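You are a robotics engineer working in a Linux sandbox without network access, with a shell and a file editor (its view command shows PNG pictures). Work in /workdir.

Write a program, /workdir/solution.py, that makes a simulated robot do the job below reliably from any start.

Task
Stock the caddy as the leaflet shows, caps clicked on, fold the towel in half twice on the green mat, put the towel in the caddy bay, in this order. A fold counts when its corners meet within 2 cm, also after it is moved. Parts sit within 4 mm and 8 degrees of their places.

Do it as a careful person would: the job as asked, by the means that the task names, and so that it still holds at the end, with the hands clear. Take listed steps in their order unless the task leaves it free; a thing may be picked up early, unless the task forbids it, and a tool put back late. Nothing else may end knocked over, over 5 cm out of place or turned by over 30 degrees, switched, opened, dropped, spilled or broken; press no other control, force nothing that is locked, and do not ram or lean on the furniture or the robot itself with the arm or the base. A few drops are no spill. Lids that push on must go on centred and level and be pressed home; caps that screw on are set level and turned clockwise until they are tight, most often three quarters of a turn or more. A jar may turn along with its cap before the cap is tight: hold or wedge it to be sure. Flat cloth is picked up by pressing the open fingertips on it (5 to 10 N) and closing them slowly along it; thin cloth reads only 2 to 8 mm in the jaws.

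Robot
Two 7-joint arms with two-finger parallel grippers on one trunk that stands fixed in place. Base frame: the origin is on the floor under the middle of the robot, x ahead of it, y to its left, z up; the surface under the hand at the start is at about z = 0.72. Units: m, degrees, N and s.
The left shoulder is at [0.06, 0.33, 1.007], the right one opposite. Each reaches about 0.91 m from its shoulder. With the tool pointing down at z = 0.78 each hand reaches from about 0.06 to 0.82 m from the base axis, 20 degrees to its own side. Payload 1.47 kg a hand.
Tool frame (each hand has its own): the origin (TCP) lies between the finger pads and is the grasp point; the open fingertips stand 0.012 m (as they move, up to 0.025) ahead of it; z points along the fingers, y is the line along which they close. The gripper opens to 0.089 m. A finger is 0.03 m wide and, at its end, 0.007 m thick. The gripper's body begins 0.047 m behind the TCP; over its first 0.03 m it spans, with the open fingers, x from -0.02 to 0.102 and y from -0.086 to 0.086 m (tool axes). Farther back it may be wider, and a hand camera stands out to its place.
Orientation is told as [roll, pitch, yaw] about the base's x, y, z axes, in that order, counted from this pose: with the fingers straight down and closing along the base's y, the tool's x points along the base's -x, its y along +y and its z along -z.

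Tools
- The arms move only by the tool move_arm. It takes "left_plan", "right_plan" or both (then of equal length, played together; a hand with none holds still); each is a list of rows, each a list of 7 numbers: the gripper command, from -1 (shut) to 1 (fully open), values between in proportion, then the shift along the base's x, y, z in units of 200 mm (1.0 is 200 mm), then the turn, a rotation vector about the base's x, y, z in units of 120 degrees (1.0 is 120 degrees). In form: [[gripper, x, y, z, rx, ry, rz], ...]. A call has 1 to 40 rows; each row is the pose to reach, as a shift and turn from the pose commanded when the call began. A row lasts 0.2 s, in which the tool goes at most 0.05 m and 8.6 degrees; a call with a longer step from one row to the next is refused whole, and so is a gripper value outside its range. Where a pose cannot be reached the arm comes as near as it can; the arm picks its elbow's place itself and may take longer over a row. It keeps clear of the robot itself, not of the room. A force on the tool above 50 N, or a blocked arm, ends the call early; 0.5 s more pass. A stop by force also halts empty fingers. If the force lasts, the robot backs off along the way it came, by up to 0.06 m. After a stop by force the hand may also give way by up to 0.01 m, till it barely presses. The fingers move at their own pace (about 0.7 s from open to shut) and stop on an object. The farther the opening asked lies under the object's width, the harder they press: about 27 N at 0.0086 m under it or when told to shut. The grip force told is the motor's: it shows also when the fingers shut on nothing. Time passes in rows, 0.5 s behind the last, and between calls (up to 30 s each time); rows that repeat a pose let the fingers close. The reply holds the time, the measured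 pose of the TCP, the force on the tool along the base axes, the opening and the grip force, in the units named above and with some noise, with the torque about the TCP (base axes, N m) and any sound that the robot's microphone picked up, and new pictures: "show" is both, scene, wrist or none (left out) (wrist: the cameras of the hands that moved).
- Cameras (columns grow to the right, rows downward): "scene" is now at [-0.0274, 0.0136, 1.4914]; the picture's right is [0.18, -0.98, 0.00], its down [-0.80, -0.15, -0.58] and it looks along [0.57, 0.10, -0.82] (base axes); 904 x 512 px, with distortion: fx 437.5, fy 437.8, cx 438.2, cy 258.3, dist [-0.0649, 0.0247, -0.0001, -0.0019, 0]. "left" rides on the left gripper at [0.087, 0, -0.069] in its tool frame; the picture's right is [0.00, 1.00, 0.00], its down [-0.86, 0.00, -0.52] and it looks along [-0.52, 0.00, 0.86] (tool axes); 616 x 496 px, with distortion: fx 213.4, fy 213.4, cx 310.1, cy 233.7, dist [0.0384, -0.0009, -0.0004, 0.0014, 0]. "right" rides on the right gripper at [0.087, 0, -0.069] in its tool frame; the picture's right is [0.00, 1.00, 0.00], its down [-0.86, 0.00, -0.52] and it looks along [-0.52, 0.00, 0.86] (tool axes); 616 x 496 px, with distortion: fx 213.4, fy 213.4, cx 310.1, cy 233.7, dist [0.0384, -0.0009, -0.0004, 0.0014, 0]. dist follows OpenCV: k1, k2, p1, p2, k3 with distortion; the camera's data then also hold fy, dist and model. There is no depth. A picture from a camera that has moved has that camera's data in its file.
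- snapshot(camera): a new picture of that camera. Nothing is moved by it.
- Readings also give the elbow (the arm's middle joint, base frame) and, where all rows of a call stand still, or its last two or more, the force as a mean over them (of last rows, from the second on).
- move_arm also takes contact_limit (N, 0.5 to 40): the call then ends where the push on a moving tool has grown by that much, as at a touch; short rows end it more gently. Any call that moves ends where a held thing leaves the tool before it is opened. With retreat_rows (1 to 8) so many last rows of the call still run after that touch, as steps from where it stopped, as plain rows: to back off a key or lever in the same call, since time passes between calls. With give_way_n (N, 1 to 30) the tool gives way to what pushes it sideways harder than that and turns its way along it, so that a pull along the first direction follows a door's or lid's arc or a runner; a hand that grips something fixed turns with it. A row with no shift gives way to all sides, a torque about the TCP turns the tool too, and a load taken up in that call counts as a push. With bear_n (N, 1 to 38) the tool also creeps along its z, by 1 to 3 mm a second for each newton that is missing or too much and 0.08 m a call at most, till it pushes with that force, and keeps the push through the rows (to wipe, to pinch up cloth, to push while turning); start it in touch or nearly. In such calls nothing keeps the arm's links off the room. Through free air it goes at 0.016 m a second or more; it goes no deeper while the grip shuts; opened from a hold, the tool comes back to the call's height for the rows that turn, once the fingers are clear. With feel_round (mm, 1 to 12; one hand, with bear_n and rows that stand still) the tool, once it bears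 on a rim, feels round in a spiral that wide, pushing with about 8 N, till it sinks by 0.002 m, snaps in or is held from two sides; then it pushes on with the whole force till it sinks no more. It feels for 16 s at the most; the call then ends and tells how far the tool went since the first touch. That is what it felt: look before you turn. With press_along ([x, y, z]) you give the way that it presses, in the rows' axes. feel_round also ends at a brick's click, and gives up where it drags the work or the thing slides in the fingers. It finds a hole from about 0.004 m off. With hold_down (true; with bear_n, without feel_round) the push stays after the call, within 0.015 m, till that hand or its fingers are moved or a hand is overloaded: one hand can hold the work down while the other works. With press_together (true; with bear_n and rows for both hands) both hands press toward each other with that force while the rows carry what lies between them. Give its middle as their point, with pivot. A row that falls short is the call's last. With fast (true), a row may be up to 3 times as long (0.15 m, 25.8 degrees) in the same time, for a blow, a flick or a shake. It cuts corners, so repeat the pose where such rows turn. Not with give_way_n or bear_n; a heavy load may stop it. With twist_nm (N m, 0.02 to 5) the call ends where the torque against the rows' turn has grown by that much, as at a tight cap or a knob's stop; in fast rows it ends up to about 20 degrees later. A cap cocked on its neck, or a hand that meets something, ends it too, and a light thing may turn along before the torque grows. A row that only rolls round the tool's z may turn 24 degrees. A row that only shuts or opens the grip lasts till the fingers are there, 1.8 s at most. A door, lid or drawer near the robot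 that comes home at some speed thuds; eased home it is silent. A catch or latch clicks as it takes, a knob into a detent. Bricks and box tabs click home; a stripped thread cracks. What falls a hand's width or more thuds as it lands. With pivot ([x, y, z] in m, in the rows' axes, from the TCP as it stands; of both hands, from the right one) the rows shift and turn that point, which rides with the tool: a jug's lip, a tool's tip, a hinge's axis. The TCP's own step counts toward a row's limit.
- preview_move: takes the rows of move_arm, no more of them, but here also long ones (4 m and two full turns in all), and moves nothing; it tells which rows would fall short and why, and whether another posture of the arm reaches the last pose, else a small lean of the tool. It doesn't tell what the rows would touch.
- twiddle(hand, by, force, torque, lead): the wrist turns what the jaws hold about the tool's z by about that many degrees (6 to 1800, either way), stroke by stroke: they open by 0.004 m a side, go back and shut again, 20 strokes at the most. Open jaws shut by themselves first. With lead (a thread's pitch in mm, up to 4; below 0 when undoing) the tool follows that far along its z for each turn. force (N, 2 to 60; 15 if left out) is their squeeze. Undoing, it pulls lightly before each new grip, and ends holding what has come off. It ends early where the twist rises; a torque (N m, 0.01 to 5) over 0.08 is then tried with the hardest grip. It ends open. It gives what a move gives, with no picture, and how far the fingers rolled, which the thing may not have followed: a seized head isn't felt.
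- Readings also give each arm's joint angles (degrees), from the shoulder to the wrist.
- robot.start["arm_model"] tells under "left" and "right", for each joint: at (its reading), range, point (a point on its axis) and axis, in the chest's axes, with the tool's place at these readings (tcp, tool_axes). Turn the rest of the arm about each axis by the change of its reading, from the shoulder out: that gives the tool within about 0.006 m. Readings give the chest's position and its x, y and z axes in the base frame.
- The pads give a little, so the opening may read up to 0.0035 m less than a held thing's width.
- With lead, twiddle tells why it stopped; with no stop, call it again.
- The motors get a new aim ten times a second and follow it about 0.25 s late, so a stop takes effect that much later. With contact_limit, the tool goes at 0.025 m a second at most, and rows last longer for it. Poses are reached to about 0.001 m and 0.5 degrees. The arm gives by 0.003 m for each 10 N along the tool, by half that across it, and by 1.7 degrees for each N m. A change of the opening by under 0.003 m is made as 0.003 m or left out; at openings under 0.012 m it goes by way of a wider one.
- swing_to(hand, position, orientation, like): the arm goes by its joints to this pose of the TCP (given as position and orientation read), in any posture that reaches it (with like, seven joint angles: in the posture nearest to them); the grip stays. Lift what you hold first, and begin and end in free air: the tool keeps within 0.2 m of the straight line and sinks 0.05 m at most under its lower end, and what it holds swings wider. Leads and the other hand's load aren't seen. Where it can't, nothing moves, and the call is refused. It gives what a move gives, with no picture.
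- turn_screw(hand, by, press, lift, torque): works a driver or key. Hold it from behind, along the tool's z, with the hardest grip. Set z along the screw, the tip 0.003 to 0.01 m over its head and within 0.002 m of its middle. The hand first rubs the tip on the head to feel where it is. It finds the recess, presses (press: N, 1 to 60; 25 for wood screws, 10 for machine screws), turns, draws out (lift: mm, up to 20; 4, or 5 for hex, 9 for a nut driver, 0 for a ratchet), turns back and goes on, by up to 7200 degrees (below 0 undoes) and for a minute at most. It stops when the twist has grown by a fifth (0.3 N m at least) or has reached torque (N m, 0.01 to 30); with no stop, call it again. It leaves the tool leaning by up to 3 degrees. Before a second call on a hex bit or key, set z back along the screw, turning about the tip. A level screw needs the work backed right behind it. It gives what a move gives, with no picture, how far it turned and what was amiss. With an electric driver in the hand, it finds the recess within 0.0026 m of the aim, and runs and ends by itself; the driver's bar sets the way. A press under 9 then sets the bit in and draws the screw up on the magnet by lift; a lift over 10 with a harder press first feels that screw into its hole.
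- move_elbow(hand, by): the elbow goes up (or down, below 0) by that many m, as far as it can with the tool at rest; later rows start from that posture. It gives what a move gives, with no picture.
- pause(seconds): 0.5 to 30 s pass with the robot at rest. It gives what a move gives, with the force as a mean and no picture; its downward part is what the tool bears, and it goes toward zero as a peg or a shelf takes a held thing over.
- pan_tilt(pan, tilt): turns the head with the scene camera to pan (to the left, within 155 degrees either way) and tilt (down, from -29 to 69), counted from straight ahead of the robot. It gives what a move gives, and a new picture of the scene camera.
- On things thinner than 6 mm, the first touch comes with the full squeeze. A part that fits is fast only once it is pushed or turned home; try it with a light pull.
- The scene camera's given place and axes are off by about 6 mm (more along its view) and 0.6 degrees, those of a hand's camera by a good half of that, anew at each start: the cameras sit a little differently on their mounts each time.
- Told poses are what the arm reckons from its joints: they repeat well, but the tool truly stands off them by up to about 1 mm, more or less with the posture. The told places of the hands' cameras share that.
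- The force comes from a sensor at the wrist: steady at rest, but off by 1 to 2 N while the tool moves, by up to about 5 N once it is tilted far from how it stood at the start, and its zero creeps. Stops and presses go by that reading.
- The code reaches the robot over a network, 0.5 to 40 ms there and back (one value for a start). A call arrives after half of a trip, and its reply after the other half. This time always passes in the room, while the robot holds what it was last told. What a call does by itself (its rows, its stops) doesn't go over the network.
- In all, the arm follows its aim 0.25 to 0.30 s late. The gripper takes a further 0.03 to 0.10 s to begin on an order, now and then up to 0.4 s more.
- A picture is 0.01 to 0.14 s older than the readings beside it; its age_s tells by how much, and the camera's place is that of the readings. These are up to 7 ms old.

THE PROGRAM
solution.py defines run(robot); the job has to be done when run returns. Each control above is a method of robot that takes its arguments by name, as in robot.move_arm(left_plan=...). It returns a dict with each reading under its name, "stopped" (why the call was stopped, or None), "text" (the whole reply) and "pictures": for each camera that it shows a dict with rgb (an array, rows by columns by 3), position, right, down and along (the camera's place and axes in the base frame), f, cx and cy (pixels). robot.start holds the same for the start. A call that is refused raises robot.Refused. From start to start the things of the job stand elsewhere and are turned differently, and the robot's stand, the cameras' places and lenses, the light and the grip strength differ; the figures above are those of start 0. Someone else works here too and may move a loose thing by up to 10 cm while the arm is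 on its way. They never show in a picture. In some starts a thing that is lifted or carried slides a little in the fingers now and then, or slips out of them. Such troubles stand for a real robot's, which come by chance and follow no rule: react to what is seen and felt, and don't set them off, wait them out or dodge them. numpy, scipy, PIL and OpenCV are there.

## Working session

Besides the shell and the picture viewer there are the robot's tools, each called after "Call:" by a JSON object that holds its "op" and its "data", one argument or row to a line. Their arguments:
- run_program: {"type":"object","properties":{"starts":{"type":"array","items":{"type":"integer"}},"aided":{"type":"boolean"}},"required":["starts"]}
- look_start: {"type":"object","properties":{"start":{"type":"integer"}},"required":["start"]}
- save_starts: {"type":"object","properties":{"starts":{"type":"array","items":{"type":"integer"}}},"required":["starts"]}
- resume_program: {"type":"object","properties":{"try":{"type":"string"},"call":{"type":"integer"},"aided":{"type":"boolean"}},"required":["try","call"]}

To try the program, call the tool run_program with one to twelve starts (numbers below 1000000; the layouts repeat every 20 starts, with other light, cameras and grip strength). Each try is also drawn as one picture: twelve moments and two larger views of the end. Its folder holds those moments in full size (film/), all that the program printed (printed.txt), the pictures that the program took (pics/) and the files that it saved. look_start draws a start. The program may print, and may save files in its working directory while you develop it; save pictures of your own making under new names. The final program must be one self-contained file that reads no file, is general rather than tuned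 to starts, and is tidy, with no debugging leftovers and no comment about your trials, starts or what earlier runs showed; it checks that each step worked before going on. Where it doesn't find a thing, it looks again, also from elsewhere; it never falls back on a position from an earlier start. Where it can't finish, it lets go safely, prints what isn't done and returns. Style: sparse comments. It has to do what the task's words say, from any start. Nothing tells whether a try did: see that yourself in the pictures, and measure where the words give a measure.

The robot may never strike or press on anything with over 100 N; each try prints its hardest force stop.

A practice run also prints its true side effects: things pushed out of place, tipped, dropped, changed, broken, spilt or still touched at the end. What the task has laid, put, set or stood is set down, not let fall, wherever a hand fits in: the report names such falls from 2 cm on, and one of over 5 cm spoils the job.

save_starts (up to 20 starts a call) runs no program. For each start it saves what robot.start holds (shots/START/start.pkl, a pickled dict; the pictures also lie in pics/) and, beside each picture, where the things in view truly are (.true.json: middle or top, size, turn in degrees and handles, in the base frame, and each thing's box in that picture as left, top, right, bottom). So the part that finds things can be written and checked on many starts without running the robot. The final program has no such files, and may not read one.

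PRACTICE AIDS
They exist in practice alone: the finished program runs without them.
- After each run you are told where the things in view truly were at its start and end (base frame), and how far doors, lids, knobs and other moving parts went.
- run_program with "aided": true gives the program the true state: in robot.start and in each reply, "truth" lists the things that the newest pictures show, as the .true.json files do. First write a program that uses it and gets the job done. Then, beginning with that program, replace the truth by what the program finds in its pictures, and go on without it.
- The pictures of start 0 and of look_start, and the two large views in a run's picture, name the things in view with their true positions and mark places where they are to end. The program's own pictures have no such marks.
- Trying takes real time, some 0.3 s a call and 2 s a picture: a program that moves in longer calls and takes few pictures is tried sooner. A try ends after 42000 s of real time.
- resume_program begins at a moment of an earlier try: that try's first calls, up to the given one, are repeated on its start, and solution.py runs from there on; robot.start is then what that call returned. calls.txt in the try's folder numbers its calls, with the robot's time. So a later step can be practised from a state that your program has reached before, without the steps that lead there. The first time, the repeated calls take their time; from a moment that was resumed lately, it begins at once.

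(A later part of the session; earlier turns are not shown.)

```bash
cd /workdir; cat dev/e55.py; echo -----; cat dev/dbg.py; echo ----; cat dev/common.py; echo ----; cat dev/ev.py; echo -----; cat dev/final.py; echo ----; cat dev/mks.sh; ls dev/e5*.py
```

```text
UNTIL = 290
_opp = Towel.opposite_corners
def _opposite(self):
    if self.arms.reply['time_s'] > UNTIL: raise Failed('time')
    return _opp(self)
Towel.opposite_corners = _opposite
_adv2 = Towel.advance
def _advance2(self):
    if self.arms.reply['time_s'] > UNTIL + 400 or self.stage == 'spoilt': raise Failed('time')
    return _adv2(self)
Towel.advance = _advance2
def _lenient(self, good, flaw):
    if not good: log('   FLAW', flaw)
    return True
Towel.passes = _lenient
_twice = Towel.fold_twice
def _twice2(self, corners):
    self.inset = (0.035, 0.045)[int(self.arms.robot.start['pictures']['scene']['cx'] * 10) % 2]
    log('   INSET', self.inset)
    return _twice(self, corners)
Towel.fold_twice = _twice2

_carry = Towel.carry
def carry_c(self, quad):
    length, beside = self.lift_packet(quad, ASKEW)
    axis = self.mat.yaw + 120
    corner = self.mat.world([-0.07, self.brink + 0.027])
    end = corner - length * toward(axis) - beside * toward(axis - 90)
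    self.sweep(end, axis, ((length + 0.04, 0.17, 0), (length + 0.035, 0.145, 0)), 0.025)
    self.sweep(end, axis, ((length + 0.015, 0.122, 10), (length - 0.03, 0.098, 22)), 0.012)
    mark(self, 'trailing', 'scene')
    self.sweep(end, axis, ((0.045, 0.062, 38), (0.014, 0.03, 48), (0.002, 0.016, 52)), 0.012)
    mark(self, 'flipped', 'left')
    self.release(0.016)
    (corner,), (top,) = self.sight({'left': (corner, axis - 45, self.mat.yaw)})
    mark(self, 'turned', None, over=self.overhang(corner))
    log('   FLAW-no overhang', round(self.overhang(corner), 4), mm([self.overhang(q[:2]) for q in own()]))
    diagonal = axis - 50
    spot = self.clamp(corner, diagonal, 0.06, (0.0035, 0.0056), 3)
    mark(self, 'kclamp', None)
    self.sweep(spot, diagonal, ((0, 0.02, -72), (-0.005, 0.045, -55), (-0.03, 0.1, -25), (-0.08, 0.18, -5), (-0.12, 0.28, 0)), 0.022)
    lay = self.outward = (self.caddy.yaw + 90) % 180 - 90 + (40 if self.side > 0 else -130)
    bay, nose, pitch = self.caddy.world(BAY), lay - 90 * self.side, self.hands.bearing['left'][1]
    def stances(*path):
        return [(at(bay + s * toward(lay), CADDY_FLOOR + up), nose, pitch, -self.side * roll) for s, up, roll in path]
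    round_parts = [(at(self.caddy.world([0.23, v]), MAT + 0.28), nose) for v in (-0.2, 0)] * (self.side > 0)
    self.go({'left': round_parts + stances((-0.115, 0.28, 0))}, step=0.03)
    mark(self, 'overbay', 'scene')
    self.go({'left': stances((-0.12, 0.22, 0), (-0.11, 0.195, 0), (-0.05, 0.145, 5), (0, 0.095, 12), (0.047, 0.05, 20),
                             (0.071, 0.03, 20), (0.079, 0.02, 20))}, step=0.014)
    mark(self, 'laid', 'left')
    self.holding = set()
    self.arms.play({'left': [(*self.arms.aim['left'], 0.02)]})
    self.go({'left': stances((0.088, 0.034, 15), (0.096, 0.06, 15), (0.096, 0.1, 15))}, step=0.012)
    mark(self, 'released', 'left')
def _either(self, quad):
    k = (round(self.mat.xy[0] * 20), round(self.mat.xy[1] * 20))
    c = self.side > 0 or k in ((11, 7), (13, 3), (13, 6), (11, 4), (11, 2))
    log('   INSET carry', 'C' if c else 'D')
    return (carry_c if c else _carry)(self, quad)
Towel.carry = _either

def run(robot):
    towel_only(robot)
-----

# ---- dev only
import pickle, time
def note(a, h, tag=''):
    r = a.reply
    keep = [l[:170] for l in r['text'].split('\n') if not l.startswith(('left_', 'right_', 'chest', 'head', 'time', 'left joints', 'right joints', 'stopped in row'))]
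    log(tag, "t", r['time_s'], f"{r[h + '_position']} {r[h + '_orientation']} F{r[h + '_force']} o{r[h + '_opening']} g{r[h + '_grip_force']} q{[round(v) for v in r[h + '_joint angles']]}", 'STOP' if r['stopped'] else '', keep or '')
def truth(r):
    return {t['name']: t for t in r.get('truth', [])}
def tw(r):
    t = truth(r).get('towel')
    if t:
        c = np.array(t['own_corners'])
        log("   towel", t['own_corners'], 'open', t['lies_open'], 'top', t['top_z'], 'sides', np.round(np.linalg.norm(c - np.roll(c, 1, 0), axis=1), 3))
        return c
def brief(a, h, tag):
    r = a.reply
    log(f"{tag} {h[0]} t{r['time_s']} z{r[h+'_position'][2]} F{r[h+'_force']} o{r[h+'_opening']} g{r[h+'_grip_force']}", [l[:110] for l in r['text'].split('\n') if not l.startswith(('left_', 'right_', 'chest', 'head', 'time', 'left joints', 'right joints', 'stops so'))] or '')
def park(a, h):
    a.swing(h, np.array([0.3, a.chain[h].side * 0.55, 1.05]), attitude(180))
def corners(a, cam='scene'):
    return tw(a.robot.snapshot(camera=cam))
MODEL = {'left': {'at': [31.41, -6.32, -2.9, 120.87, -0.37, 65.41, -151.31], 'range': [[-175.0, 175.0], [-116.0, 118.0], [-175.0, 175.0], [-3.0, 181.0], [-175.0, 175.0], [-95.0, 178.0], [-175.0, 175.0]], 'point': [[0.06, 0.33, 0.0], [0.06, 0.33, 0.0], [0.0325, 0.3468, 0.2912], [0.0783, 0.3219, 0.297], [0.3801, 0.1574, 0.2251], [0.3801, 0.1574, 0.2251], [0.4469, 0.1209, 0.1281]], 'axis': [[0.0, 0.0, -1.0], [0.5212, 0.8534, 0.0], [0.0939, -0.0573, -0.9939], [0.4777, 0.8785, -0.0056], [-0.7979, 0.4365, 0.4157], [0.48, 0.8773, 0.0002], [-0.0005, 0.0, 1.0]], 'slides': [False, False, False, False, False, False, False], 'tcp': [0.4469, 0.1209, -0.0217], 'tool_axes': [[-1.0, 0.0, -0.0005], [0.0, 1.0, 0.0], [0.0005, 0.0, -1.0]]}, 'right': {'at': [80.16, -31.32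, -48.12, 124.14, -23.24, 78.9, -138.75], 'range': [[-175.0, 175.0], [-116.0, 118.0], [-175.0, 175.0], [-3.0, 181.0], [-175.0, 175.0], [-95.0, 178.0], [-175.0, 175.0]], 'point': [[0.06, -0.33, 0.0], [0.06, -0.33, 0.0], [0.034, -0.4801, 0.2503], [0.0776, -0.4573, 0.2685], [0.3607, -0.2496, 0.2726], [0.3607, -0.2496, 0.2726], [0.4179, -0.1995, 0.1756]], 'axis': [[0.0, 0.0, 1.0], [-0.9853, 0.171, 0.0], [-0.0889, -0.5122, 0.8543], [-0.5489, 0.7408, 0.3871], [0.7378, 0.6471, -0.1922], [-0.6594, 0.7518, -0.0002], [0.0003, 0.0, -1.0]], 'slides': [False, False, False, False, False, False, False], 'tcp': [0.4179, -0.1995, 0.0258], 'tool_axes': [[-1.0, -0.0001, -0.0003], [-0.0001, 1.0, 0.0], [0.0003, 0.0, -1.0]]}}
LOG = []
def log(*args):
    with open('log.txt', 'a') as f: print(*args, file=f)
def resumed(robot):
    robot.start.setdefault('arm_model', MODEL)
    a = Arms(robot)
    for h in HANDS:
        a.gap[h] = 0 if a.opening(h) < 0.012 else a.opening(h)
    return a
def hands_resumed(a):
    H = Hands(a)
    for h in HANDS:
        r = a.aim[h][1]; nose = wrap(split(r)[1] + 180)
        f = lambda v: (r.inv() * lean(v[2], v[0] + 90) * attitude(v[0] + 180, v[1])).as_rotvec()
        H.bearing[h] = tuple(optimize.least_squares(f, [nose, 0, 0]).x.round(1))
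    return H

_play = Arms.play
def _logged(self, ways, **options):
    ok = _play(self, ways, **options)
    if not ok and 'as much as was asked' not in self.reply['text'] or 'thud' in self.reply['text']: log('   !!', self.reply['time_s'], [l[:200] for l in self.reply['text'].split('\n') if not l.startswith(('left_', 'right_', 'chest', 'head', 'time', 'left joints', 'right joints', 'stops so'))], [[round(v) for v in self.reply[h + '_joint angles']] for h in ways])
    return ok
Arms.play = _logged
_swing = Arms.swing
def _swung(self, hand, pos, rot):
    ok = _swing(self, hand, pos, rot)
    if not ok: log('   !! swing failed', hand, np.round(pos, 3), rot.as_euler('xyz', degrees=True).round())
    return ok
Arms.swing = _swung

NAMES={'air duster can':'can','wipes pot':'pot','blue spray bottle':'blue bottle','green spray bottle':'green bottle','swab tube':'swab tube','keyboard brush':'brush','label remover bottle':'remover','blue spray cap':'blue cap','green spray cap':'green cap','red spray cap':'red cap','teal pot lid':'lid'}
TRUE = {}
SHOTS = []
def _look(self, camera):
    r = dict(self.robot.snapshot(camera=camera), time_s=self.reply.get('time_s', 0))
    for n, t in truth(r).items():
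        n = NAMES.get(n, n); old = TRUE.get(n)
        if old and 'centre' in t and n != 'towel' and np.linalg.norm(np.subtract(t['centre'], old['centre'])) > 0.004 and n != TRUE.get('held'):
            log('  ## MOVED', n, old['centre'], '->', t['centre'], 'tilt', t.get('tilt'), 'yaw', old['yaw'], t['yaw'], 'between', old['t'], r['time_s'])
        TRUE[n] = dict(t, t=r['time_s'])
    TRUE['now'] = r['time_s']
    p = r['pictures'][camera]
    SHOTS.append(dict(camera=camera, t=r['time_s'], fix=self.fix[camera].copy(), truth=truth(r), gap=self.opening(camera) if camera in HANDS else None,
                      pose={h: (self.pose(h)[0], self.pose(h)[1].as_matrix()) for h in HANDS}))
    pickle.dump(SHOTS, open('shots.pkl', 'wb'))
    return View(p, self.fix[camera], self.opening(camera) if camera in HANDS else None)
Arms.look = _look
def off(body):
    t = TRUE.get(body.name)
    if not t: return 'no truth'
    e = (body.point(body.shape.height / 2) - t['centre']) * 1000
    return f"[{e[0]:.1f} {e[1]:.1f} {e[2]:.1f} tilt {t['tilt']}{'' if t['t'] == TRUE['now'] else ' OLD'}]"

_pick = Stocker.pick
def _picked(self, body, *args):
    TRUE['held'] = None
    _pick(self, body, *args)
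    TRUE['held'] = body.name
Stocker.pick = _picked

def spread_of(a, tag, cam='scene'):
    t = truth(a.robot.snapshot(camera=cam)).get('towel')
    if not t: return log(tag, 'no towel')
    c = np.array(t['own_corners']); d = c[:, None] - c[None]
    log(tag, 'mean', c.mean(0).round(3), 'rel', ((c - c.mean(0)) * 1000).round().astype(int).tolist(), 'max xy %.0f 3d %.0f' % (1000 * np.linalg.norm(d[..., :2], axis=2).max(), 1000 * np.linalg.norm(d, axis=2).max()), 'open', t['lies_open'], 'top', t['top_z'], 'o', a.opening('left'), a.opening('right'))
    return c
def start2(robot):
    a = resumed(robot); T = Towel(a); H = T.hands = hands_resumed(a)
    T.mat = Mat(0.5603, 0.2494, 0, 0.46, 0.40)
    a.fix.update(scene=np.array([0.0047, -0.0034, 0.0051, -0.0057, -0.0015, -0.0062]), left=np.array([0.0003, -0.0017, -0.0097, -0.0023, 0.006, 0.0031]), right=np.array([-0.0016, -0.0012, 0.0016, 0.0023, -0.0071, 0.0023]))
    return a, T, H

def own():
    t = TRUE.get('towel')
    return np.array(t['own_corners']) if t else None
def nearest(p):
    c = own()
    if c is None: return ''
    d = np.linalg.norm(c[:, :2] - p, axis=1); return f'true corner {d.argmin()} at {1000 * d.min():.0f} z {c[d.argmin(), 2]}'
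def folded(folds):
    c = own()
    if c is None: return
    d = 1000 * np.linalg.norm(c[:, None] - c[None], axis=2)
    log('   true', c.round(3).tolist(), 'open', TRUE['towel']['lies_open'], 'top', TRUE['towel']['top_z'], 'DIST', np.sort(d[np.triu_indices(4, 1)]).round().astype(int).tolist())
def stocked(caddy):
    s = Stocker.__new__(Stocker); s.caddy, s.bodies = caddy, {}
    for n in ORDER: s.bodies[n] = s.seat(n)
    return list(s.bodies.values())
----

import traceback, os
_advance = Towel.advance
STATES = []
def _adv(self):
    STATES.append(dict(t=self.arms.reply['time_s'], mat=[*self.mat.xy, self.mat.yaw, *(2 * self.mat.half)], caddy=[*self.caddy.xy, self.caddy.yaw],
                       fix={k: v.tolist() for k, v in self.arms.fix.items()}, stage=self.stage))
    pickle.dump(STATES, open('states.pkl', 'wb'))
    return _advance(self)
Towel.advance = _adv
def coin(n=2): return os.urandom(1)[0] % n
def towel_only(robot):
    a = Arms(robot); H = Hands(a)
    H.park('left')
    S = Stocker(a, H)
    S.survey()
    T = truth(robot.start); bodies = []
    for n, t in T.items():
        if n in NAMES: bodies.append(Body(NAMES[n], at(t['centre'], TABLE)))
    log('STOCKED', a.reply['time_s'])
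    a.move('right', at(a.aim['right'][0], 1.0), gap=FULL)
    H.park('right')
    try:
        Towel(a, H, S.caddy, bodies).stow()
    except Failed as e:
        log('FAILED', e)
    except Exception:
        log(traceback.format_exc()); print('CRASH in towel')
    a.look('scene'); log('END', a.reply['time_s']); folded(2)
----

EVENTS = []
mm = lambda v: (1000 * np.array(v)).round().astype(int).tolist()
def plies(c):
    return c[[TRUE['low'][1], TRUE['top'][1], TRUE['top'][0], TRUE['low'][0]]]
def rec(tag, **values):
    EVENTS.append(dict(tag=tag, t=TRUE.get('now'), c=own(), towel=TRUE.get('towel'), shot=len(SHOTS) - 1, order=(TRUE.get('low'), TRUE.get('top')), **values))
    pickle.dump(EVENTS, open('events.pkl', 'wb'))
    c = own()
    if c is None: return
    if tag == 'fold1':
        q = values['quad']; TRUE['top'], TRUE['low'] = ([int(np.linalg.norm(c[:, :2] - p, axis=1).argmin()) for p in q[k]] for k in ([0, 3], [1, 2]))
    if tag == 'even':
        log('   EVEN', TRUE['now'], 'seen', mm(values['shorts']), mm(values['aside']), 'true', mm((c[TRUE['low']] - c[TRUE['top']])[:, :2] @ turn2(values['axis'] - 90)), 'z', mm(c[TRUE['top'] + TRUE['low'], 2] - MAT))
    if tag in ('square', 'bay'):
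        p = plies(c); A = turn2(values['axis']); f = lambda q: mm((q - p[0, :2]) @ A)
        log('  ', tag.upper(), TRUE['now'], 'plies', f(p[1:, :2]), 'z', mm(p[:, 2] - MAT), 'max', mm(spatial.distance.pdist(p).max()), 'seen top', f(values['top']), 'corner', f(values['corner']), 'lowest', f(values['lowest']) if 'lowest' in values else '')
def mark(T, tag, cam='right', **values):
    a = T.arms
    for one in (('left', 'scene') if cam == 'both' else [cam] if cam else []): a.look(one)
    rec(tag, o=[a.opening(h) for h in HANDS], tips=[T.hands.tip(h) for h in HANDS], bearing=T.hands.bearing['left'], mat=(T.mat.xy, T.mat.yaw, T.brink), **values)
    c = own()
    if c is None: return
    p = plies(c); A = turn2(T.hands.bearing['left'][0] + 90); tip = T.hands.tip('left')
    if tag in ('round', 'shut', 'drawn', 'pulled', 'upright', 'lean'):
        log('  M', tag, a.reply['time_s'], 'o', a.opening('left'), 'from tip', mm(np.c_[(p[:, :2] - tip[:2]) @ A, p[:, 2] - tip[2]])[1:], 'K1 in', mm(T.brink - T.mat.local(p[0, :2])[1]),
            'goal err', mm((values['goal'] - p[0, :2]) @ A) if 'goal' in values else '', {k: round(float(v), 3) for k, v in values.items() if k in ('depth', 'grip', 'axis', 'lack')})
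    else:
        log('  M', tag, a.reply['time_s'], 'max', mm(spatial.distance.pdist(c).max()), 'plies', mm((p[1:, :2] - p[0, :2]) @ A), 'z', mm(p[:, 2] - MAT), 'K1-tip', mm(np.r_[(p[0, :2] - tip[:2]) @ A, p[0, 2] - tip[2]]), a.opening('left'))
-----
# builds the tidy single file: final.py [out]
import ast, glob, sys, re
src = ''.join(open(f).read() for f in sorted(glob.glob('/workdir/src/[0-9]*.py')))
DEV = {'log', 'rec', 'mark', 'brief', 'folded'}
drop = set()
for node in ast.walk(ast.parse(src)):
    if isinstance(node, ast.Expr) and isinstance(node.value, ast.Call) and getattr(node.value.func, 'id', None) in DEV:
        drop |= set(range(node.lineno, node.end_lineno + 1))
out = ''.join(l for i, l in enumerate(src.splitlines(True), 1) if i not in drop)
tree = ast.parse(out)
names = [n.name for n in ast.walk(tree) if isinstance(n, (ast.FunctionDef, ast.ClassDef))] + \
        [t.id for n in tree.body if isinstance(n, ast.Assign) for x in n.targets for t in ast.walk(x) if isinstance(t, ast.Name)]
print('unused:', [n for n in names if len(re.findall(r'\b' + n + r'\b', out)) < 2 and n not in ('run',)])
open(sys.argv[1] if len(sys.argv) > 1 else '/workdir/solution.py', 'w').write(out)
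print(len(out.splitlines()), 'lines')
----
#!/bin/bash
cd /workdir; cat src/[0-8]*.py dev/dbg.py dev/common.py "$@" > solution.py; python3 -c "import ast;ast.parse(open('solution.py').read())"; python3 -m pyflakes solution.py 2>/dev/null | grep undefined; wc -l solution.py
dev/e5.py
dev/e50.py
dev/e51.py
dev/e52.py
dev/e54.py
dev/e55.py
dev/e56.py
```

```bash
cd /workdir; cat src/50_cloth.py; cat dev/e56.py; ls runs | tail -40; ls src* -d; ls dev/*.bak* dev/v1* tmp/*v1* 2>/dev/null
```

```text
# ---------------------------------------------------------------- fingertip moves

TIP = 0.025
FINGER = 0.015


def gentle(poses):
    return all(np.linalg.norm(b[0] - a[0]) < 0.048 and (b[1] * a[1].inv()).magnitude() < math.radians(8.2)
               for a, b in zip(poses, poses[1:]))


class Hands:
    """Moves of the fingertips. A stance is (tip, nose, pitch, roll): the compass direction of the hand's camera
    side, how far the fingers point that way, and how far to the left of it. The hands lean further where their
    reach needs it."""

    def __init__(self, arms):
        self.arms = arms
        self.bearing, self.parked = {}, set()

    def tip(self, hand):
        pos, rot = self.arms.aim[hand]
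        return pos - rot.apply(UP) * TIP

    def pose(self, hand, tip, nose, pitch, roll=0):
        rot = lean(roll, nose + 90) * attitude(nose + 180, pitch)
        return self.eased(hand, tip + rot.apply(UP) * TIP, rot)

    def eased(self, hand, pos, rot):
        tip = pos - rot.apply(UP) * TIP
        home, axis = self.arms.chain[hand].shoulder - tip, rot.apply(UP)
        far = np.linalg.norm(home)
        least, most = np.arccos(np.clip((far ** 2 + 0.27 ** 2 - np.array([0.3, 0.695]) ** 2) / (2 * far * 0.27), -1, 0.97))
        angle = math.acos(axis @ home / far)
        rot = Rot.from_rotvec(unit(np.cross(home, axis)) * (np.clip(angle, least, most) - angle)) * rot
        return tip + rot.apply(UP) * TIP, rot

    def enter(self, hand, tip, nose, pitch=0):
        arrived = self.arms.swing(hand, *self.pose(hand, np.array(tip, float), nose, pitch))
        if arrived:
            self.bearing[hand] = (nose, pitch, 0)
            self.parked.discard(hand)
        return arrived

    def park(self, hand):
        if hand not in self.parked and self.enter(hand, [0.3, SIDES[hand] * 0.55, 1.03], 0):
            self.parked.add(hand)
        return hand in self.parked

    def go(self, ways, step=0.04, gap=None, **options):
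        """Follow ways {hand: [stance, ...]} of equal length together; a stance may be cut short."""
        arms = self.arms
        rows = {h: [(*arms.aim[h], None)] for h in ways}
        last = {h: (self.tip(h), *self.bearing[h]) for h in ways}
        for goals in zip(*ways.values()):
            goals = {h: (np.array(goal[0], float), *goal[1:], *last[h][len(goal):]) for h, goal in zip(ways, goals)}
            least = max(math.ceil(np.linalg.norm(goals[h][0] - last[h][0]) / step - 1e-6) for h in ways) or 1
            for count in range(least, least + 60):
                legs = {h: [self.pose(h, *(a + (b - a) * t for a, b in zip(last[h], goals[h])))
                            for t in np.arange(1, count + 1) / count] for h in ways}
                if all(gentle(legs[h]) and gentle([self.pose(h, *last[h]), legs[h][0]]) for h in ways):
                    break
            for h in ways:
                if not gentle([rows[h][-1], legs[h][0]]):
                    legs[h] = arms.line(h, *legs[h][0], start=rows[h][-1]) + legs[h][1:]
                rows[h] += [(*leg[:2], arms.gap[h] if gap is None else gap) for leg in legs[h]]
            last = goals
        self.bearing.update({h: last[h][1:] for h in ways})
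        return arms.play({h: rows[h][1:] for h in ways}, **options)

UNTIL = [850]
_opp = Towel.opposite_corners
def _opposite(self, doubled):
    if self.arms.reply['time_s'] > UNTIL[0]: raise Failed('time')
    return _opp(self, doubled)
Towel.opposite_corners = _opposite
_trail = Towel.trail
def _trail2(self):
    if self.arms.reply['time_s'] > 1080: raise Failed('time')
    return _trail(self)
Towel.trail = _trail2
_rake = Towel.rake
def _rake2(self, tip):
    new = _rake(self, tip)
    log('  RAKE', self.arms.reply['time_s'], mm(new[0] - tip[0]), nearest(new[0]), np.sort(mm(np.linalg.norm(own()[:, :2] - new[0], axis=1))) if own() is not None else '')
    rec('rake', old=tip, new=new)
    return new
Towel.rake = _rake2
_short = Towel.short_edge
def _short2(self):
    if TRUE.get('again'): raise Failed('reopened')
    return _short(self)
Towel.short_edge = _short2
_adv2 = Towel.advance
def _advance2(self):
    if self.arms.reply['time_s'] > 1200: raise Failed('time')
    done = _adv2(self)
    if done and self.arms.reply['time_s'] < 850:
        self.withdraw(); self.arms.look('scene'); log('DONE', self.arms.reply['time_s']); folded(2); rec('done')
        TRUE['again'] = True; self.stage = 'spoilt'; UNTIL[0] = 1000
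        return False
    return done
Towel.advance = _advance2

def run(robot):
    a = Arms(robot); H = Hands(a)
    H.park('left')
    S = Stocker(a, H)
    try:
        S.stock()
    except Failed as e:
        print('FAILED', e); log('FAILED', e)
    except Exception:
        log(traceback.format_exc()); print('CRASH in stock')
    log('STOCKED', a.reply['time_s'])
    stand_back(a, H)
    try:
        Towel(a, H, S.caddy, list(S.bodies.values())).stow()
        log('DONE')
    except Failed as e:
        log('FAILED', e)
    except Exception:
        log(traceback.format_exc()); print('CRASH in towel')
    a.look('scene'); log('END', a.reply['time_s']); folded(2)
053_start330
053_start331
053_start334
053_start337
054_start340
054_start342
054_start343
054_start345
054_start346
054_start349
054_start350
054_start351
054_start354
054_start355
054_start357
054_start358
055_start360
055_start362
055_start363
055_start364
055_start365
055_start366
055_start369
055_start370
055_start371
055_start375
055_start377
055_start378
056_start380
056_start382
056_start383
056_start384
056_start385
056_start386
056_start389
056_start390
056_start391
056_start394
056_start395
056_start397
src
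```

```bash
cd /workdir; cat src/20_caddy.py; cat src/30_parts.py
```

```text
# ---------------------------------------------------------------- the caddy

# Caddy axes: u toward the row of large holes, v toward the bay. Holes as (u, v, radius), after the leaflet.
HOLES = {
    'can': (0.072, -0.0693, 0.0277), 'pot': (0.072, -0.1395, 0.0267),
    'blue bottle': (0.0, -0.0693, 0.0207), 'green bottle': (0.0, -0.1395, 0.0207),
    'swab tube': (-0.0701, -0.0571, 0.0155), 'brush': (-0.0701, -0.1032, 0.0135), 'remover': (-0.0701, -0.1493, 0.0155),
}
CADDY_HALF = np.array([0.116, 0.175])
CADDY_TOP = TABLE + 0.036
CADDY_FLOOR = TABLE + 0.005
PLATE = np.array([0.0, -0.104])
BAY = np.array([0.0, 0.070])
BAY_HALF = np.array([0.111, 0.1])


class Caddy:
    def __init__(self, x, y, yaw):
        self.xy, self.yaw = np.array([x, y], float), float(yaw)

    def world(self, uv):
        return self.xy + np.asarray(uv, float) @ turn2(self.yaw).T

    def local(self, xy):
        return (np.asarray(xy, float) - self.xy) @ turn2(self.yaw)

    def hole(self, name):
        return self.world(HOLES[name][:2])

    def ground(self, xy):
        """The height of what a thing at these places rests on."""
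        uv = self.local(xy)
        sunk = (np.abs(uv - BAY) < BAY_HALF).all(-1)
        around = np.where(xy[..., 1] > self.xy[1] + 0.21, MAT, TABLE)
        return np.where((np.abs(uv) > CADDY_HALF).any(-1), around, np.where(sunk, CADDY_FLOOR, CADDY_TOP))


def lifted(xy, z):
    return np.concatenate([xy, np.broadcast_to(z, xy.shape[:-1])[..., None]], -1)


def level_grid(centre, half, cell, z):
    xs, ys = (np.arange(c - h, c + h + cell / 2, cell) for c, h in zip(centre, np.broadcast_to(half, 2)))
    return lifted(np.stack(np.meshgrid(xs, ys, indexing='ij'), -1), z)


def log_grey(view, blur=0.7):
    return np.log(cv2.GaussianBlur(view.rgb.astype(np.float32).mean(2), (0, 0), blur) + 6)


def spot_caddy(view, centre, half, yaws):
    """Match the pattern of holes in a picture; returns the caddy and the match (up to 1)."""
    cell = 0.002
    grid = level_grid(centre, np.add(half, 0.14), cell, CADDY_TOP)
    image = view.sample(log_grey(view), grid, 5.5)
    patch = level_grid((0, 0), 0.14, cell, 0)[..., :2]
    best = (-1.0, None)
    for yaw in yaws:
        uv = patch @ turn2(yaw) + PLATE
        plate = ((np.abs(uv[..., 0]) < 0.109) & (np.abs(uv[..., 1] - PLATE[1]) < 0.066)).astype(np.float32)
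        depth = np.max([1 - (np.hypot(uv[..., 0] - u, uv[..., 1] - v) / r) ** 4 for u, v, r in HOLES.values()], 0)
        shape = -np.clip(depth, 0, 1).astype(np.float32)
        shape = (shape - (shape * plate).sum() / plate.sum()) * plate
        total, squares = (cv2.matchTemplate(power, plate, cv2.TM_CCORR) for power in (image - 4, (image - 4) ** 2))
        spread = np.maximum(squares - total ** 2 / plate.sum(), 0.01 * plate.sum())
        match = cv2.matchTemplate(image - 4, shape, cv2.TM_CCORR) / np.sqrt(spread * (shape ** 2).sum())
        i, j = np.unravel_index(match.argmax(), match.shape)
        if match[i, j] > best[0]:
            middle = grid[i + len(patch) // 2, j + len(patch) // 2, :2]
            best = (float(match[i, j]), Caddy(*(middle - turn2(yaw) @ PLATE), yaw))
    return best[1], best[0]


def peak_offsets(response, offsets):
    """Where each row of responses peaks, between samples, and how high."""
    index = np.clip(response.argmax(1), 1, response.shape[1] - 2)
    before, top, after = (response[np.arange(len(response)), index + k] for k in (-1, 0, 1))
    shift = np.clip(0.5 * (before - after) / np.minimum(before - 2 * top + after, -1e-9), -1, 1)
    return offsets[index] + shift * (offsets[1] - offsets[0]), np.where(np.abs(shift) < 1, top, 0)


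def hole_rims(view, caddy, names, reach):
    """Pixels on the rims of the named holes, each with its hole's (u, v, radius)."""
    grey = log_grey(view)
    ring = np.array([toward(a) for a in range(0, 360, 8)])
    offsets = np.linspace(-reach, reach, 25)
    pixels, holes = [np.zeros((0, 2))], [np.zeros((0, 3))]
    for name in names:
        centre, radius = caddy.hole(name), HOLES[name][2]
        inner, outer = (view.sample(grey, lifted(centre + ring[:, None] * (radius + offsets + d)[:, None], CADDY_TOP), 9)
                        for d in (-0.0006, 0.0006))
        offset, strength = peak_offsets(outer - inner, offsets)
        rim = view.project(lifted(centre + ring * (radius + offset)[:, None], CADDY_TOP))
        keep = (strength > 0.06) & (np.maximum(inner, outer).max(1) < 8) & in_sight(view, rim)
        pixels.append(rim[keep])
        holes.append(np.tile(HOLES[name], (keep.sum(), 1)))
    return np.vstack(pixels), np.vstack(holes)


def in_sight(view, pixels):
    """Whether pixels lie in the picture and, for a hand camera, clear of the hand."""
    height, width = view.rgb.shape[:2]
    x, y = ((pixels - view.centre) / view.f).transpose(-1, *range(pixels.ndim - 1))
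    inside = (pixels[..., 0] > 2) & (pixels[..., 0] < width - 3) & (pixels[..., 1] > 2) & (pixels[..., 1] < height - 3)
    if view.gap is None:
        return inside
    inner = (view.gap / 2 - 0.003) / 0.132
    between = (np.abs(x) < inner) & (y < 0.78)
    beside = y < 0.08 + 0.5 * (np.abs(x) - inner - 0.2).clip(0, 1)
    return inside & (between | beside)


def fit_caddy(views, caddy, names, calibrate=False):
    """Refine the caddy's pose on hole rims, and with calibrate the camera's mounting error too.

    Returns the caddy, the mounting error and the share of rim points that agree."""
    state = np.r_[caddy.xy, math.radians(caddy.yaw), views[0].fix]
    prior, free = state.copy(), 9 if calibrate else 3
    spread = np.array([0.02, 0.02, 0.1, 0.004, 0.004, 0.004, 0.007, 0.007, 0.007])

    def unpack(values):
        full = np.r_[values, state[free:]]
        return Caddy(full[0], full[1], math.degrees(full[2])), [view.with_fix(full[3:]) for view in views]

    def misfit(values, rims):
        caddy, fixed = unpack(values)
        errors = [np.linalg.norm(caddy.local(view.on_level(pixels, CADDY_TOP)[:, :2]) - holes[:, :2], axis=1) - holes[:, 2]
                  for view, (pixels, holes) in zip(fixed, rims) if len(pixels)]
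        return np.concatenate([*errors, (values - prior[:free]) / spread[:free] * 0.0005])

    share = 0.0
    for reach in (0.008, 0.005, 0.0025, 0.0015):
        caddy, fixed = unpack(state[:free])
        rims = [hole_rims(view, caddy, names, reach) for view in fixed]
        state[:free] = optimize.least_squares(misfit, state[:free], args=(rims,), loss='cauchy', f_scale=reach / 5,
                                              x_scale=spread[:free], max_nfev=20).x
        share = (np.abs(misfit(state[:free], rims)[:-free]) < 0.0007).sum() / (45 * len(names) * len(views))
    return unpack(state[:free])[0], state[3:], share


# ---------------------------------------------------------------- the parts

COLOURS = ('red', 'orange', 'yellow', 'green', 'teal', 'blue', 'white', 'dark', 'wood', 'metal')
HUES = {'red': (358, 11, 0.3), 'orange': (20, 7, 0.62), 'yellow': (46, 8, 0.58), 'green': (127, 19, 0.33),
        'teal': (180, 14, 0.35), 'blue': (222, 15, 0.42)}
WOOD = np.array([0.86, 0.78, 0.62])


class Shape:
    """A round part: outline points (height, radius in mm) with the colour from each point to the next."""

    def __init__(self, *outline):
        self.z, self.r = (np.array([point[k] for point in outline]) / 1000 for k in (0, 1))
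        self.colours = [COLOURS.index(point[2]) for point in outline]
        self.height, self.radius = self.z[-1], self.r.max()
        self.main = max(set(self.colours) - {COLOURS.index('metal')},
                        key=lambda c: np.diff(self.z)[np.array(self.colours[:-1]) == c].sum())

    def radius_at(self, z):
        return np.interp(z, self.z + np.arange(len(self.z)) * 1e-7, self.r)


def spray_bottle(colour):
    return Shape((0, 19, colour), (72, 19, colour), (82, 11, 'white'), (82, 10.5, 'white'), (92, 10.5, 'white'),
                 (92, 6.5, 'white'), (104, 6.5, 'white'))


def plain_cap(colour, height=27, radius=13.3):
    return Shape((0, radius, colour), (height, radius, colour))


SHAPES = {
    'can': Shape((0, 26, 'metal'), (40, 26, 'red'), (112, 26, 'metal'), (122, 26, 'metal'), (133, 19, 'metal'),
                 (140, 10.5, 'white'), (149, 10.5, 'white'), (149, 6.5, 'white'), (161, 6.5, 'white')),
    'blue bottle': spray_bottle('blue'),
    'green bottle': spray_bottle('green'),
    'pot': Shape((0, 25, 'white'), (68, 25, 'white'), (72, 22, 'white'), (82, 22, 'white')),
    'remover': Shape((0, 14, 'orange'), (55, 14, 'orange'), (61, 9, 'dark'), (75, 9, 'dark')),
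    'swab tube': Shape((0, 14, 'yellow'), (65, 14, 'white'), (65, 14.3, 'white'), (78, 14.3, 'white')),
    'brush': Shape((0, 11.7, 'dark'), (45, 11.7, 'metal'), (57, 11.7, 'dark'), (57, 10, 'dark'), (76, 12.7, 'dark'),
                   (80, 11, 'dark')),
    'lid': plain_cap('teal', 17, 25),
    'red cap': plain_cap('red'),
    'blue cap': plain_cap('blue'),
    'green cap': plain_cap('green'),
}


class Body:
    """A part at a pose: the middle of its foot and the direction of its axis."""

    def __init__(self, name, foot, axis=UP):
        self.name, self.shape = name, SHAPES[name]
        self.foot, self.axis = np.array(foot, float), unit(axis)

    def point(self, height):
        return self.foot + self.axis * height

    @property
    def middle(self):
        return self.point(self.shape.height / 2)

    @property
    def upright(self):
        return bool(self.axis[2] > 0.97)

    @property
    def top(self):
        """The height of its highest point."""
        return self.middle[2] + abs(self.axis[2]) * self.shape.height / 2 + np.linalg.norm(self.axis[:2]) * self.shape.radius

    def upended(self):
        return Body(self.name, self.point(self.shape.height), -self.axis)

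    def like(self, before):
        """A cap shows no difference between its ends, so one that has not moved keeps the sense that it had."""
        plain = len(self.shape.z) == 2 and np.linalg.norm(self.middle - before.middle) < 0.02
        return self.upended() if plain and self.axis @ before.axis < -0.5 else self

    def frame(self, eye):
        """Axes (toward the eye, across, along) and the eye's distance from and along the axis."""
        offset = eye - self.foot
        along = offset @ self.axis
        out = offset - along * self.axis + 1e-6 * np.cross(self.axis, [0.3, 0.5, 0.7])
        return np.array([unit(out), np.cross(self.axis, unit(out)), self.axis]), np.linalg.norm(out), along


def ramp(value, low, high):
    return np.clip((value - low) / (high - low), 0, 1)


def balanced(view, wood_points):
    """The picture scaled so that the table top, seen at most of the given points, has a fixed colour."""
    image = cv2.GaussianBlur(view.rgb.astype(np.float32), (0, 0), 0.7) + 1
    pixels = view.project(wood_points)
    seen = view.sample(image, wood_points)[in_sight(view, pixels)]
    seen = seen[(seen[:, 0] > 0.9 * seen[:, 2]) & (seen[:, 2] > 0.5 * seen[:, 0]) & (seen[:, 0] > 0.9 * seen[:, 1])]
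    if len(seen) < 30:
        return image / 255
    bright = seen.sum(1)
    wood = np.median(seen[bright > 0.85 * np.percentile(bright, 85)], 0)
    return image * (WOOD / wood).astype(np.float32)


def paint(view, wood_points):
    """Add to a view how much each pixel looks like each colour, and its edge tensor."""
    image = balanced(view, wood_points)
    hue, sat, val = cv2.split(cv2.cvtColor(image, cv2.COLOR_RGB2HSV))
    maps = {name: ramp(np.abs(wrap(hue - mean)), width + 5, width - 2) * ramp(sat, least - 0.08, least + 0.05)
            * ramp(val, 0.06, 0.12) for name, (mean, width, least) in HUES.items()}
    warm = np.abs(wrap(hue - 35)) < 25
    maps['white'] = np.where(warm, ramp(sat, 0.2, 0.13), ramp(sat, 0.26, 0.18)) * ramp(val, 0.36, 0.5)
    maps['dark'] = ramp(val, 0.5, 0.4) * np.where(warm, ramp(sat, 0.6, 0.5), ramp(sat, 0.3, 0.18))
    maps['wood'] = warm * ramp(sat, 0.13, 0.2) * ramp(sat, 0.52, 0.44) * ramp(val, 0.4, 0.5)
    maps['metal'] = ramp(sat, 0.5, 0.35)
    view.maps = np.dstack([maps[name] for name in COLOURS]).astype(np.float32)
    root = np.sqrt(image)
    dx, dy = (cv2.Sobel(root, cv2.CV_32F, *order, scale=1 / 8) for order in ((1, 0), (0, 1)))
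    view.edges = np.dstack([(dx * dx).sum(2), (dx * dy).sum(2), (dy * dy).sum(2)])
    return view


def draw(view, body, labels, first):
    """Paint a body into a label picture, with first + its colours' numbers."""
    shape = body.shape
    axes, _, along = body.frame(view.pos)
    ring = np.array([toward(a) for a in range(0, 360, 10)]) @ axes[:2]
    rings = [np.round(view.project(body.point(z) + r * ring) * 16).astype(np.int32) for z, r in zip(shape.z, shape.r)]
    for k in sorted(range(len(rings) - 1), key=lambda k: -abs(shape.z[k:k + 2].mean() - along)):
        cv2.fillConvexPoly(labels, cv2.convexHull(np.vstack(rings[k:k + 2])), first + shape.colours[k], shift=4)


def silhouette(view, body, others):
    """Label picture: 1 + colour on the body, 100 and more where others hide it."""
    labels = np.zeros(view.rgb.shape[:2], np.uint8)
    draw(view, body, labels, 1)
    for other in others:
        stacked = np.linalg.norm((other.middle - body.middle)[:2]) < 0.01
        if (other.top > body.top if stacked else
                np.linalg.norm((other.middle - view.pos)[:2]) < np.linalg.norm((body.middle - view.pos)[:2])):
            if ((np.array([other.foot, other.point(other.shape.height)]) - view.pos) @ view.axes[2]).min() > 0.03:
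                draw(view, other, labels, 100)
    return labels


def outline(view, body, others):
    """Visible points on a body's outline and colour borders, with their normals in the picture."""
    shape = body.shape
    axes, out, along = body.frame(view.pos)
    points, tangents = [], []
    for z, r in zip(shape.z, shape.r):
        for angle in np.linspace(0, 360, int(2 * math.pi * r / 0.002), endpoint=False):
            points.append([*(r * toward(angle)), z])
            tangents.append([*toward(angle + 90), 0])
    for z in np.arange(0.001, shape.height, 0.002):
        r = shape.radius_at(z)
        slope = (shape.radius_at(z + 1e-5) - r) / 1e-5
        cosine = (r + slope * (along - z)) / out
        for side in (-1, 1) if abs(cosine) < 1 else ():
            way = toward(side * math.degrees(math.acos(cosine)))
            points.append([*(r * way), z])
            tangents.append([*(slope * way), 1])
    points = body.foot + np.array(points) @ axes
    pixels = view.project(points)
    run = view.project(points + 1e-4 * np.array(tangents) @ axes) - pixels
    normals = run[:, ::-1] * [1, -1] / np.maximum(np.linalg.norm(run, axis=1), 1e-9)[:, None]
    keep = in_sight(view, pixels)
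    points, pixels, normals = points[keep], pixels[keep], normals[keep]
    labels = silhouette(view, body, others)
    one, two = (labels[tuple(np.round(pixels + side * normals).astype(int).T[::-1])] for side in (-1.8, 1.8))
    keep = (one != two) & (np.maximum(one, two) < 100)
    return points[keep], normals[keep]


def edge_fit(views, body, others, shifts, turns=None):
    """Of the body's poses after small shifts (and turns about its middle), the one that lies best on edges."""
    turns = np.zeros_like(shifts) if turns is None else turns
    middle = body.middle
    total, count = np.zeros(len(shifts)), 0
    for view in views:
        points, normals = outline(view, body, others)
        if len(points) < 10:
            continue
        tensor = view.sample(view.edges, points + shifts[:, None] + np.cross(turns[:, None], points - middle))
        x, y = normals.T
        across = tensor[..., 0] * x * x + 2 * tensor[..., 1] * x * y + tensor[..., 2] * y * y
        strength = np.sqrt(np.maximum(1.5 * across - 0.5 * (tensor[..., 0] + tensor[..., 2]), 0))
        total += (strength / (strength + 0.06)).sum(1)
        count += len(points)
    if not count:
        return body, 0.0
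    best = total.argmax()
    turn = Rot.from_rotvec(turns[best])
    return Body(body.name, middle + shifts[best] + turn.apply(body.foot - middle), turn.apply(body.axis)), total[best] / count


def settle(views, body, others, reach):
    """Fit an upright body sideways."""
    quality = 0.0
    for half, step in ((reach, 0.001), (0.0012, 0.0002)):
        body, quality = edge_fit(views, body, others, level_grid((0, 0), half, step, 0).reshape(-1, 3))
    return body, quality


def body_distance(points, body):
    local = points - body.foot
    height = local @ body.axis
    out = np.sqrt(np.maximum((local ** 2).sum(-1) - height ** 2, 0))
    levels = np.unique(np.r_[body.shape.z, (body.shape.z[1:] + body.shape.z[:-1]) / 2])
    radii = body.shape.radius_at(levels - 1e-6)
    steps = [(z, r) for z, r in zip(levels, radii) if r > radii[levels > z].max(initial=0)]
    return np.min([np.hypot(np.maximum(out - r, 0), np.maximum(np.maximum(height - z, -height), 0)) for z, r in steps], 0)


def apart(body, other):
    return body_distance(np.linspace(body.foot, body.point(body.shape.height), 9), other).min() - body.shape.radius


def likeness(views, body, others):
    """How well the colours on and around a body agree with it (up to 1), and on how many pixels."""
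    total = weight = pixels = 0
    for view in views:
        if (body.foot - view.pos) @ view.axes[2] < 0.03:
            continue
        labels = silhouette(view, body, others)
        own = ((labels > 0) & (labels < 100)).astype(np.uint8)
        rim = cv2.dilate(own, np.ones((7, 7), np.uint8)) & ~cv2.dilate(own, np.ones((3, 3), np.uint8)) & (labels == 0)
        inner, outer = (np.argwhere(mask) for mask in (own & (labels != 1 + COLOURS.index('metal')), rim))
        inner, outer = (tuple(p[in_sight(view, p[:, ::-1])].T) for p in (inner, outer))
        if len(inner[0]) < 25 or len(outer[0]) < 10:
            continue
        colours = labels[inner].astype(int) - 1
        main = max(set(body.shape.colours) - {COLOURS.index('metal')}, key=lambda c: (colours == c).sum())
        size = math.sqrt(len(colours))
        total += size * (view.maps[(*inner, colours)].mean() - 0.8 * view.maps[outer][:, main].mean())
        weight += size
        pixels += len(colours)
    return total / max(weight, 1), pixels


def tumble(views, body, others):
    """Fit a body that may lie at any slant."""
    dice = np.random.default_rng(0)
    quality = 0.0
    for size in (0.006, 0.004, 0.0025, 0.0015, 0.0008):
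        shifts, turns = dice.normal(size=(2, 1200, 3)) * [1, 1, 0.6] * size * (np.arange(1200) > 0)[:, None]
        body, quality = edge_fit(views, body, others, shifts, turns * 1.5 / body.shape.height)
    return body, quality


def votes(views, name, feet, axis):
    """Rough likeness of a part with its foot at each of many places."""
    shape = SHAPES[name]
    probes = []
    for z in np.linspace(0.1, 0.9, 5) * shape.height:
        r, colour = shape.radius_at(z), shape.colours[np.searchsorted(shape.z, z) - 1]
        if COLOURS[colour] != 'metal':
            probes += [(*(r * toward(a)), z, colour, 1) for a in (-50, 0, 50)]
            probes += [(0, side * (r + 0.006), z, colour, -0.7) for side in (-1, 1)]
    top, colour = shape.r[-1], shape.colours[-1]
    if axis[2]:
        probes += [(*(0.6 * top * toward(a)), shape.height, colour, 1) for a in range(0, 360, 72)]
        probes += [(*((top + 0.007) * toward(a)), shape.height, colour, -0.7) for a in (-90, -135, 180, 135, 90)]
        probes += [(*((shape.r[0] + 0.007) * toward(a)), 0, COLOURS.index('wood'), 0.6) for a in (-90, -45, 0, 45, 90)]
    else:
        probes += [(0, 0, z, shape.main, -2) for z in (-0.015, shape.height + 0.015)]
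    out, across, along, colours, weights = np.array(probes).T
    total, count = np.zeros(len(feet)), np.zeros(len(feet))
    for view in views:
        seen = in_sight(view, view.project(feet + axis * shape.height / 2))
        if not seen.any():
            continue
        side = np.cross(axis, view.pos - feet[seen])
        side /= np.linalg.norm(side, axis=1)[:, None] + 1e-9
        points = (feet[seen, None] + np.cross(side, axis)[:, None] * out[:, None] + side[:, None] * across[:, None]
                  + axis * along[:, None])
        x, y = np.clip(np.round(view.project(points)), 0, np.array(view.rgb.shape[1::-1]) - 1).astype(int).transpose(2, 0, 1)
        total[seen] += view.maps[y, x, colours.astype(int)] @ weights / weights.clip(0).sum()
        count[seen] += 1
    return total / (count + 0.6)


def find_part(views, name, spots, others, lying=False):
    """The best pose for a part on one of the spots beside the others, and how well it fits (0.8 and more is good)."""
    shape = SHAPES[name]
    middles = spots + UP * (shape.radius if lying else shape.height / 2)
    for other in others:
        middles = middles[body_distance(np.minimum(middles, [9, 9, other.middle[2]]), other) > min(shape.radius, shape.height / 2) - 0.004]
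    if lying:
        middles = middles[np.max([view.sample(view.maps[..., shape.main], middles[:, None])[:, 0] for view in views], 0) > 0.1]
    axes = [at(toward(a), 0) for a in range(0, 360, 15)] if lying else [UP]
    score = np.array([votes(views, name, middles - axis * shape.height / 2, axis) for axis in axes])
    best, best_fit = None, 0.0
    for _ in range(4):
        if score.max(initial=0) < 0.12:
            break
        k, i = np.unravel_index(score.argmax(), score.shape)
        score[np.ix_(np.array(axes) @ axes[k] > 0.7, np.linalg.norm(middles - middles[i], axis=1) < 0.02)] = 0
        body = Body(name, middles[i] - axes[k] * shape.height / 2, axes[k])
        body, quality = tumble(views, body, others) if lying else settle(views, body, others, 0.007)
        fit = quality + likeness(views, body, others)[0]
        if fit > best_fit:
            best, best_fit = body, fit
    return best, best_fit
```

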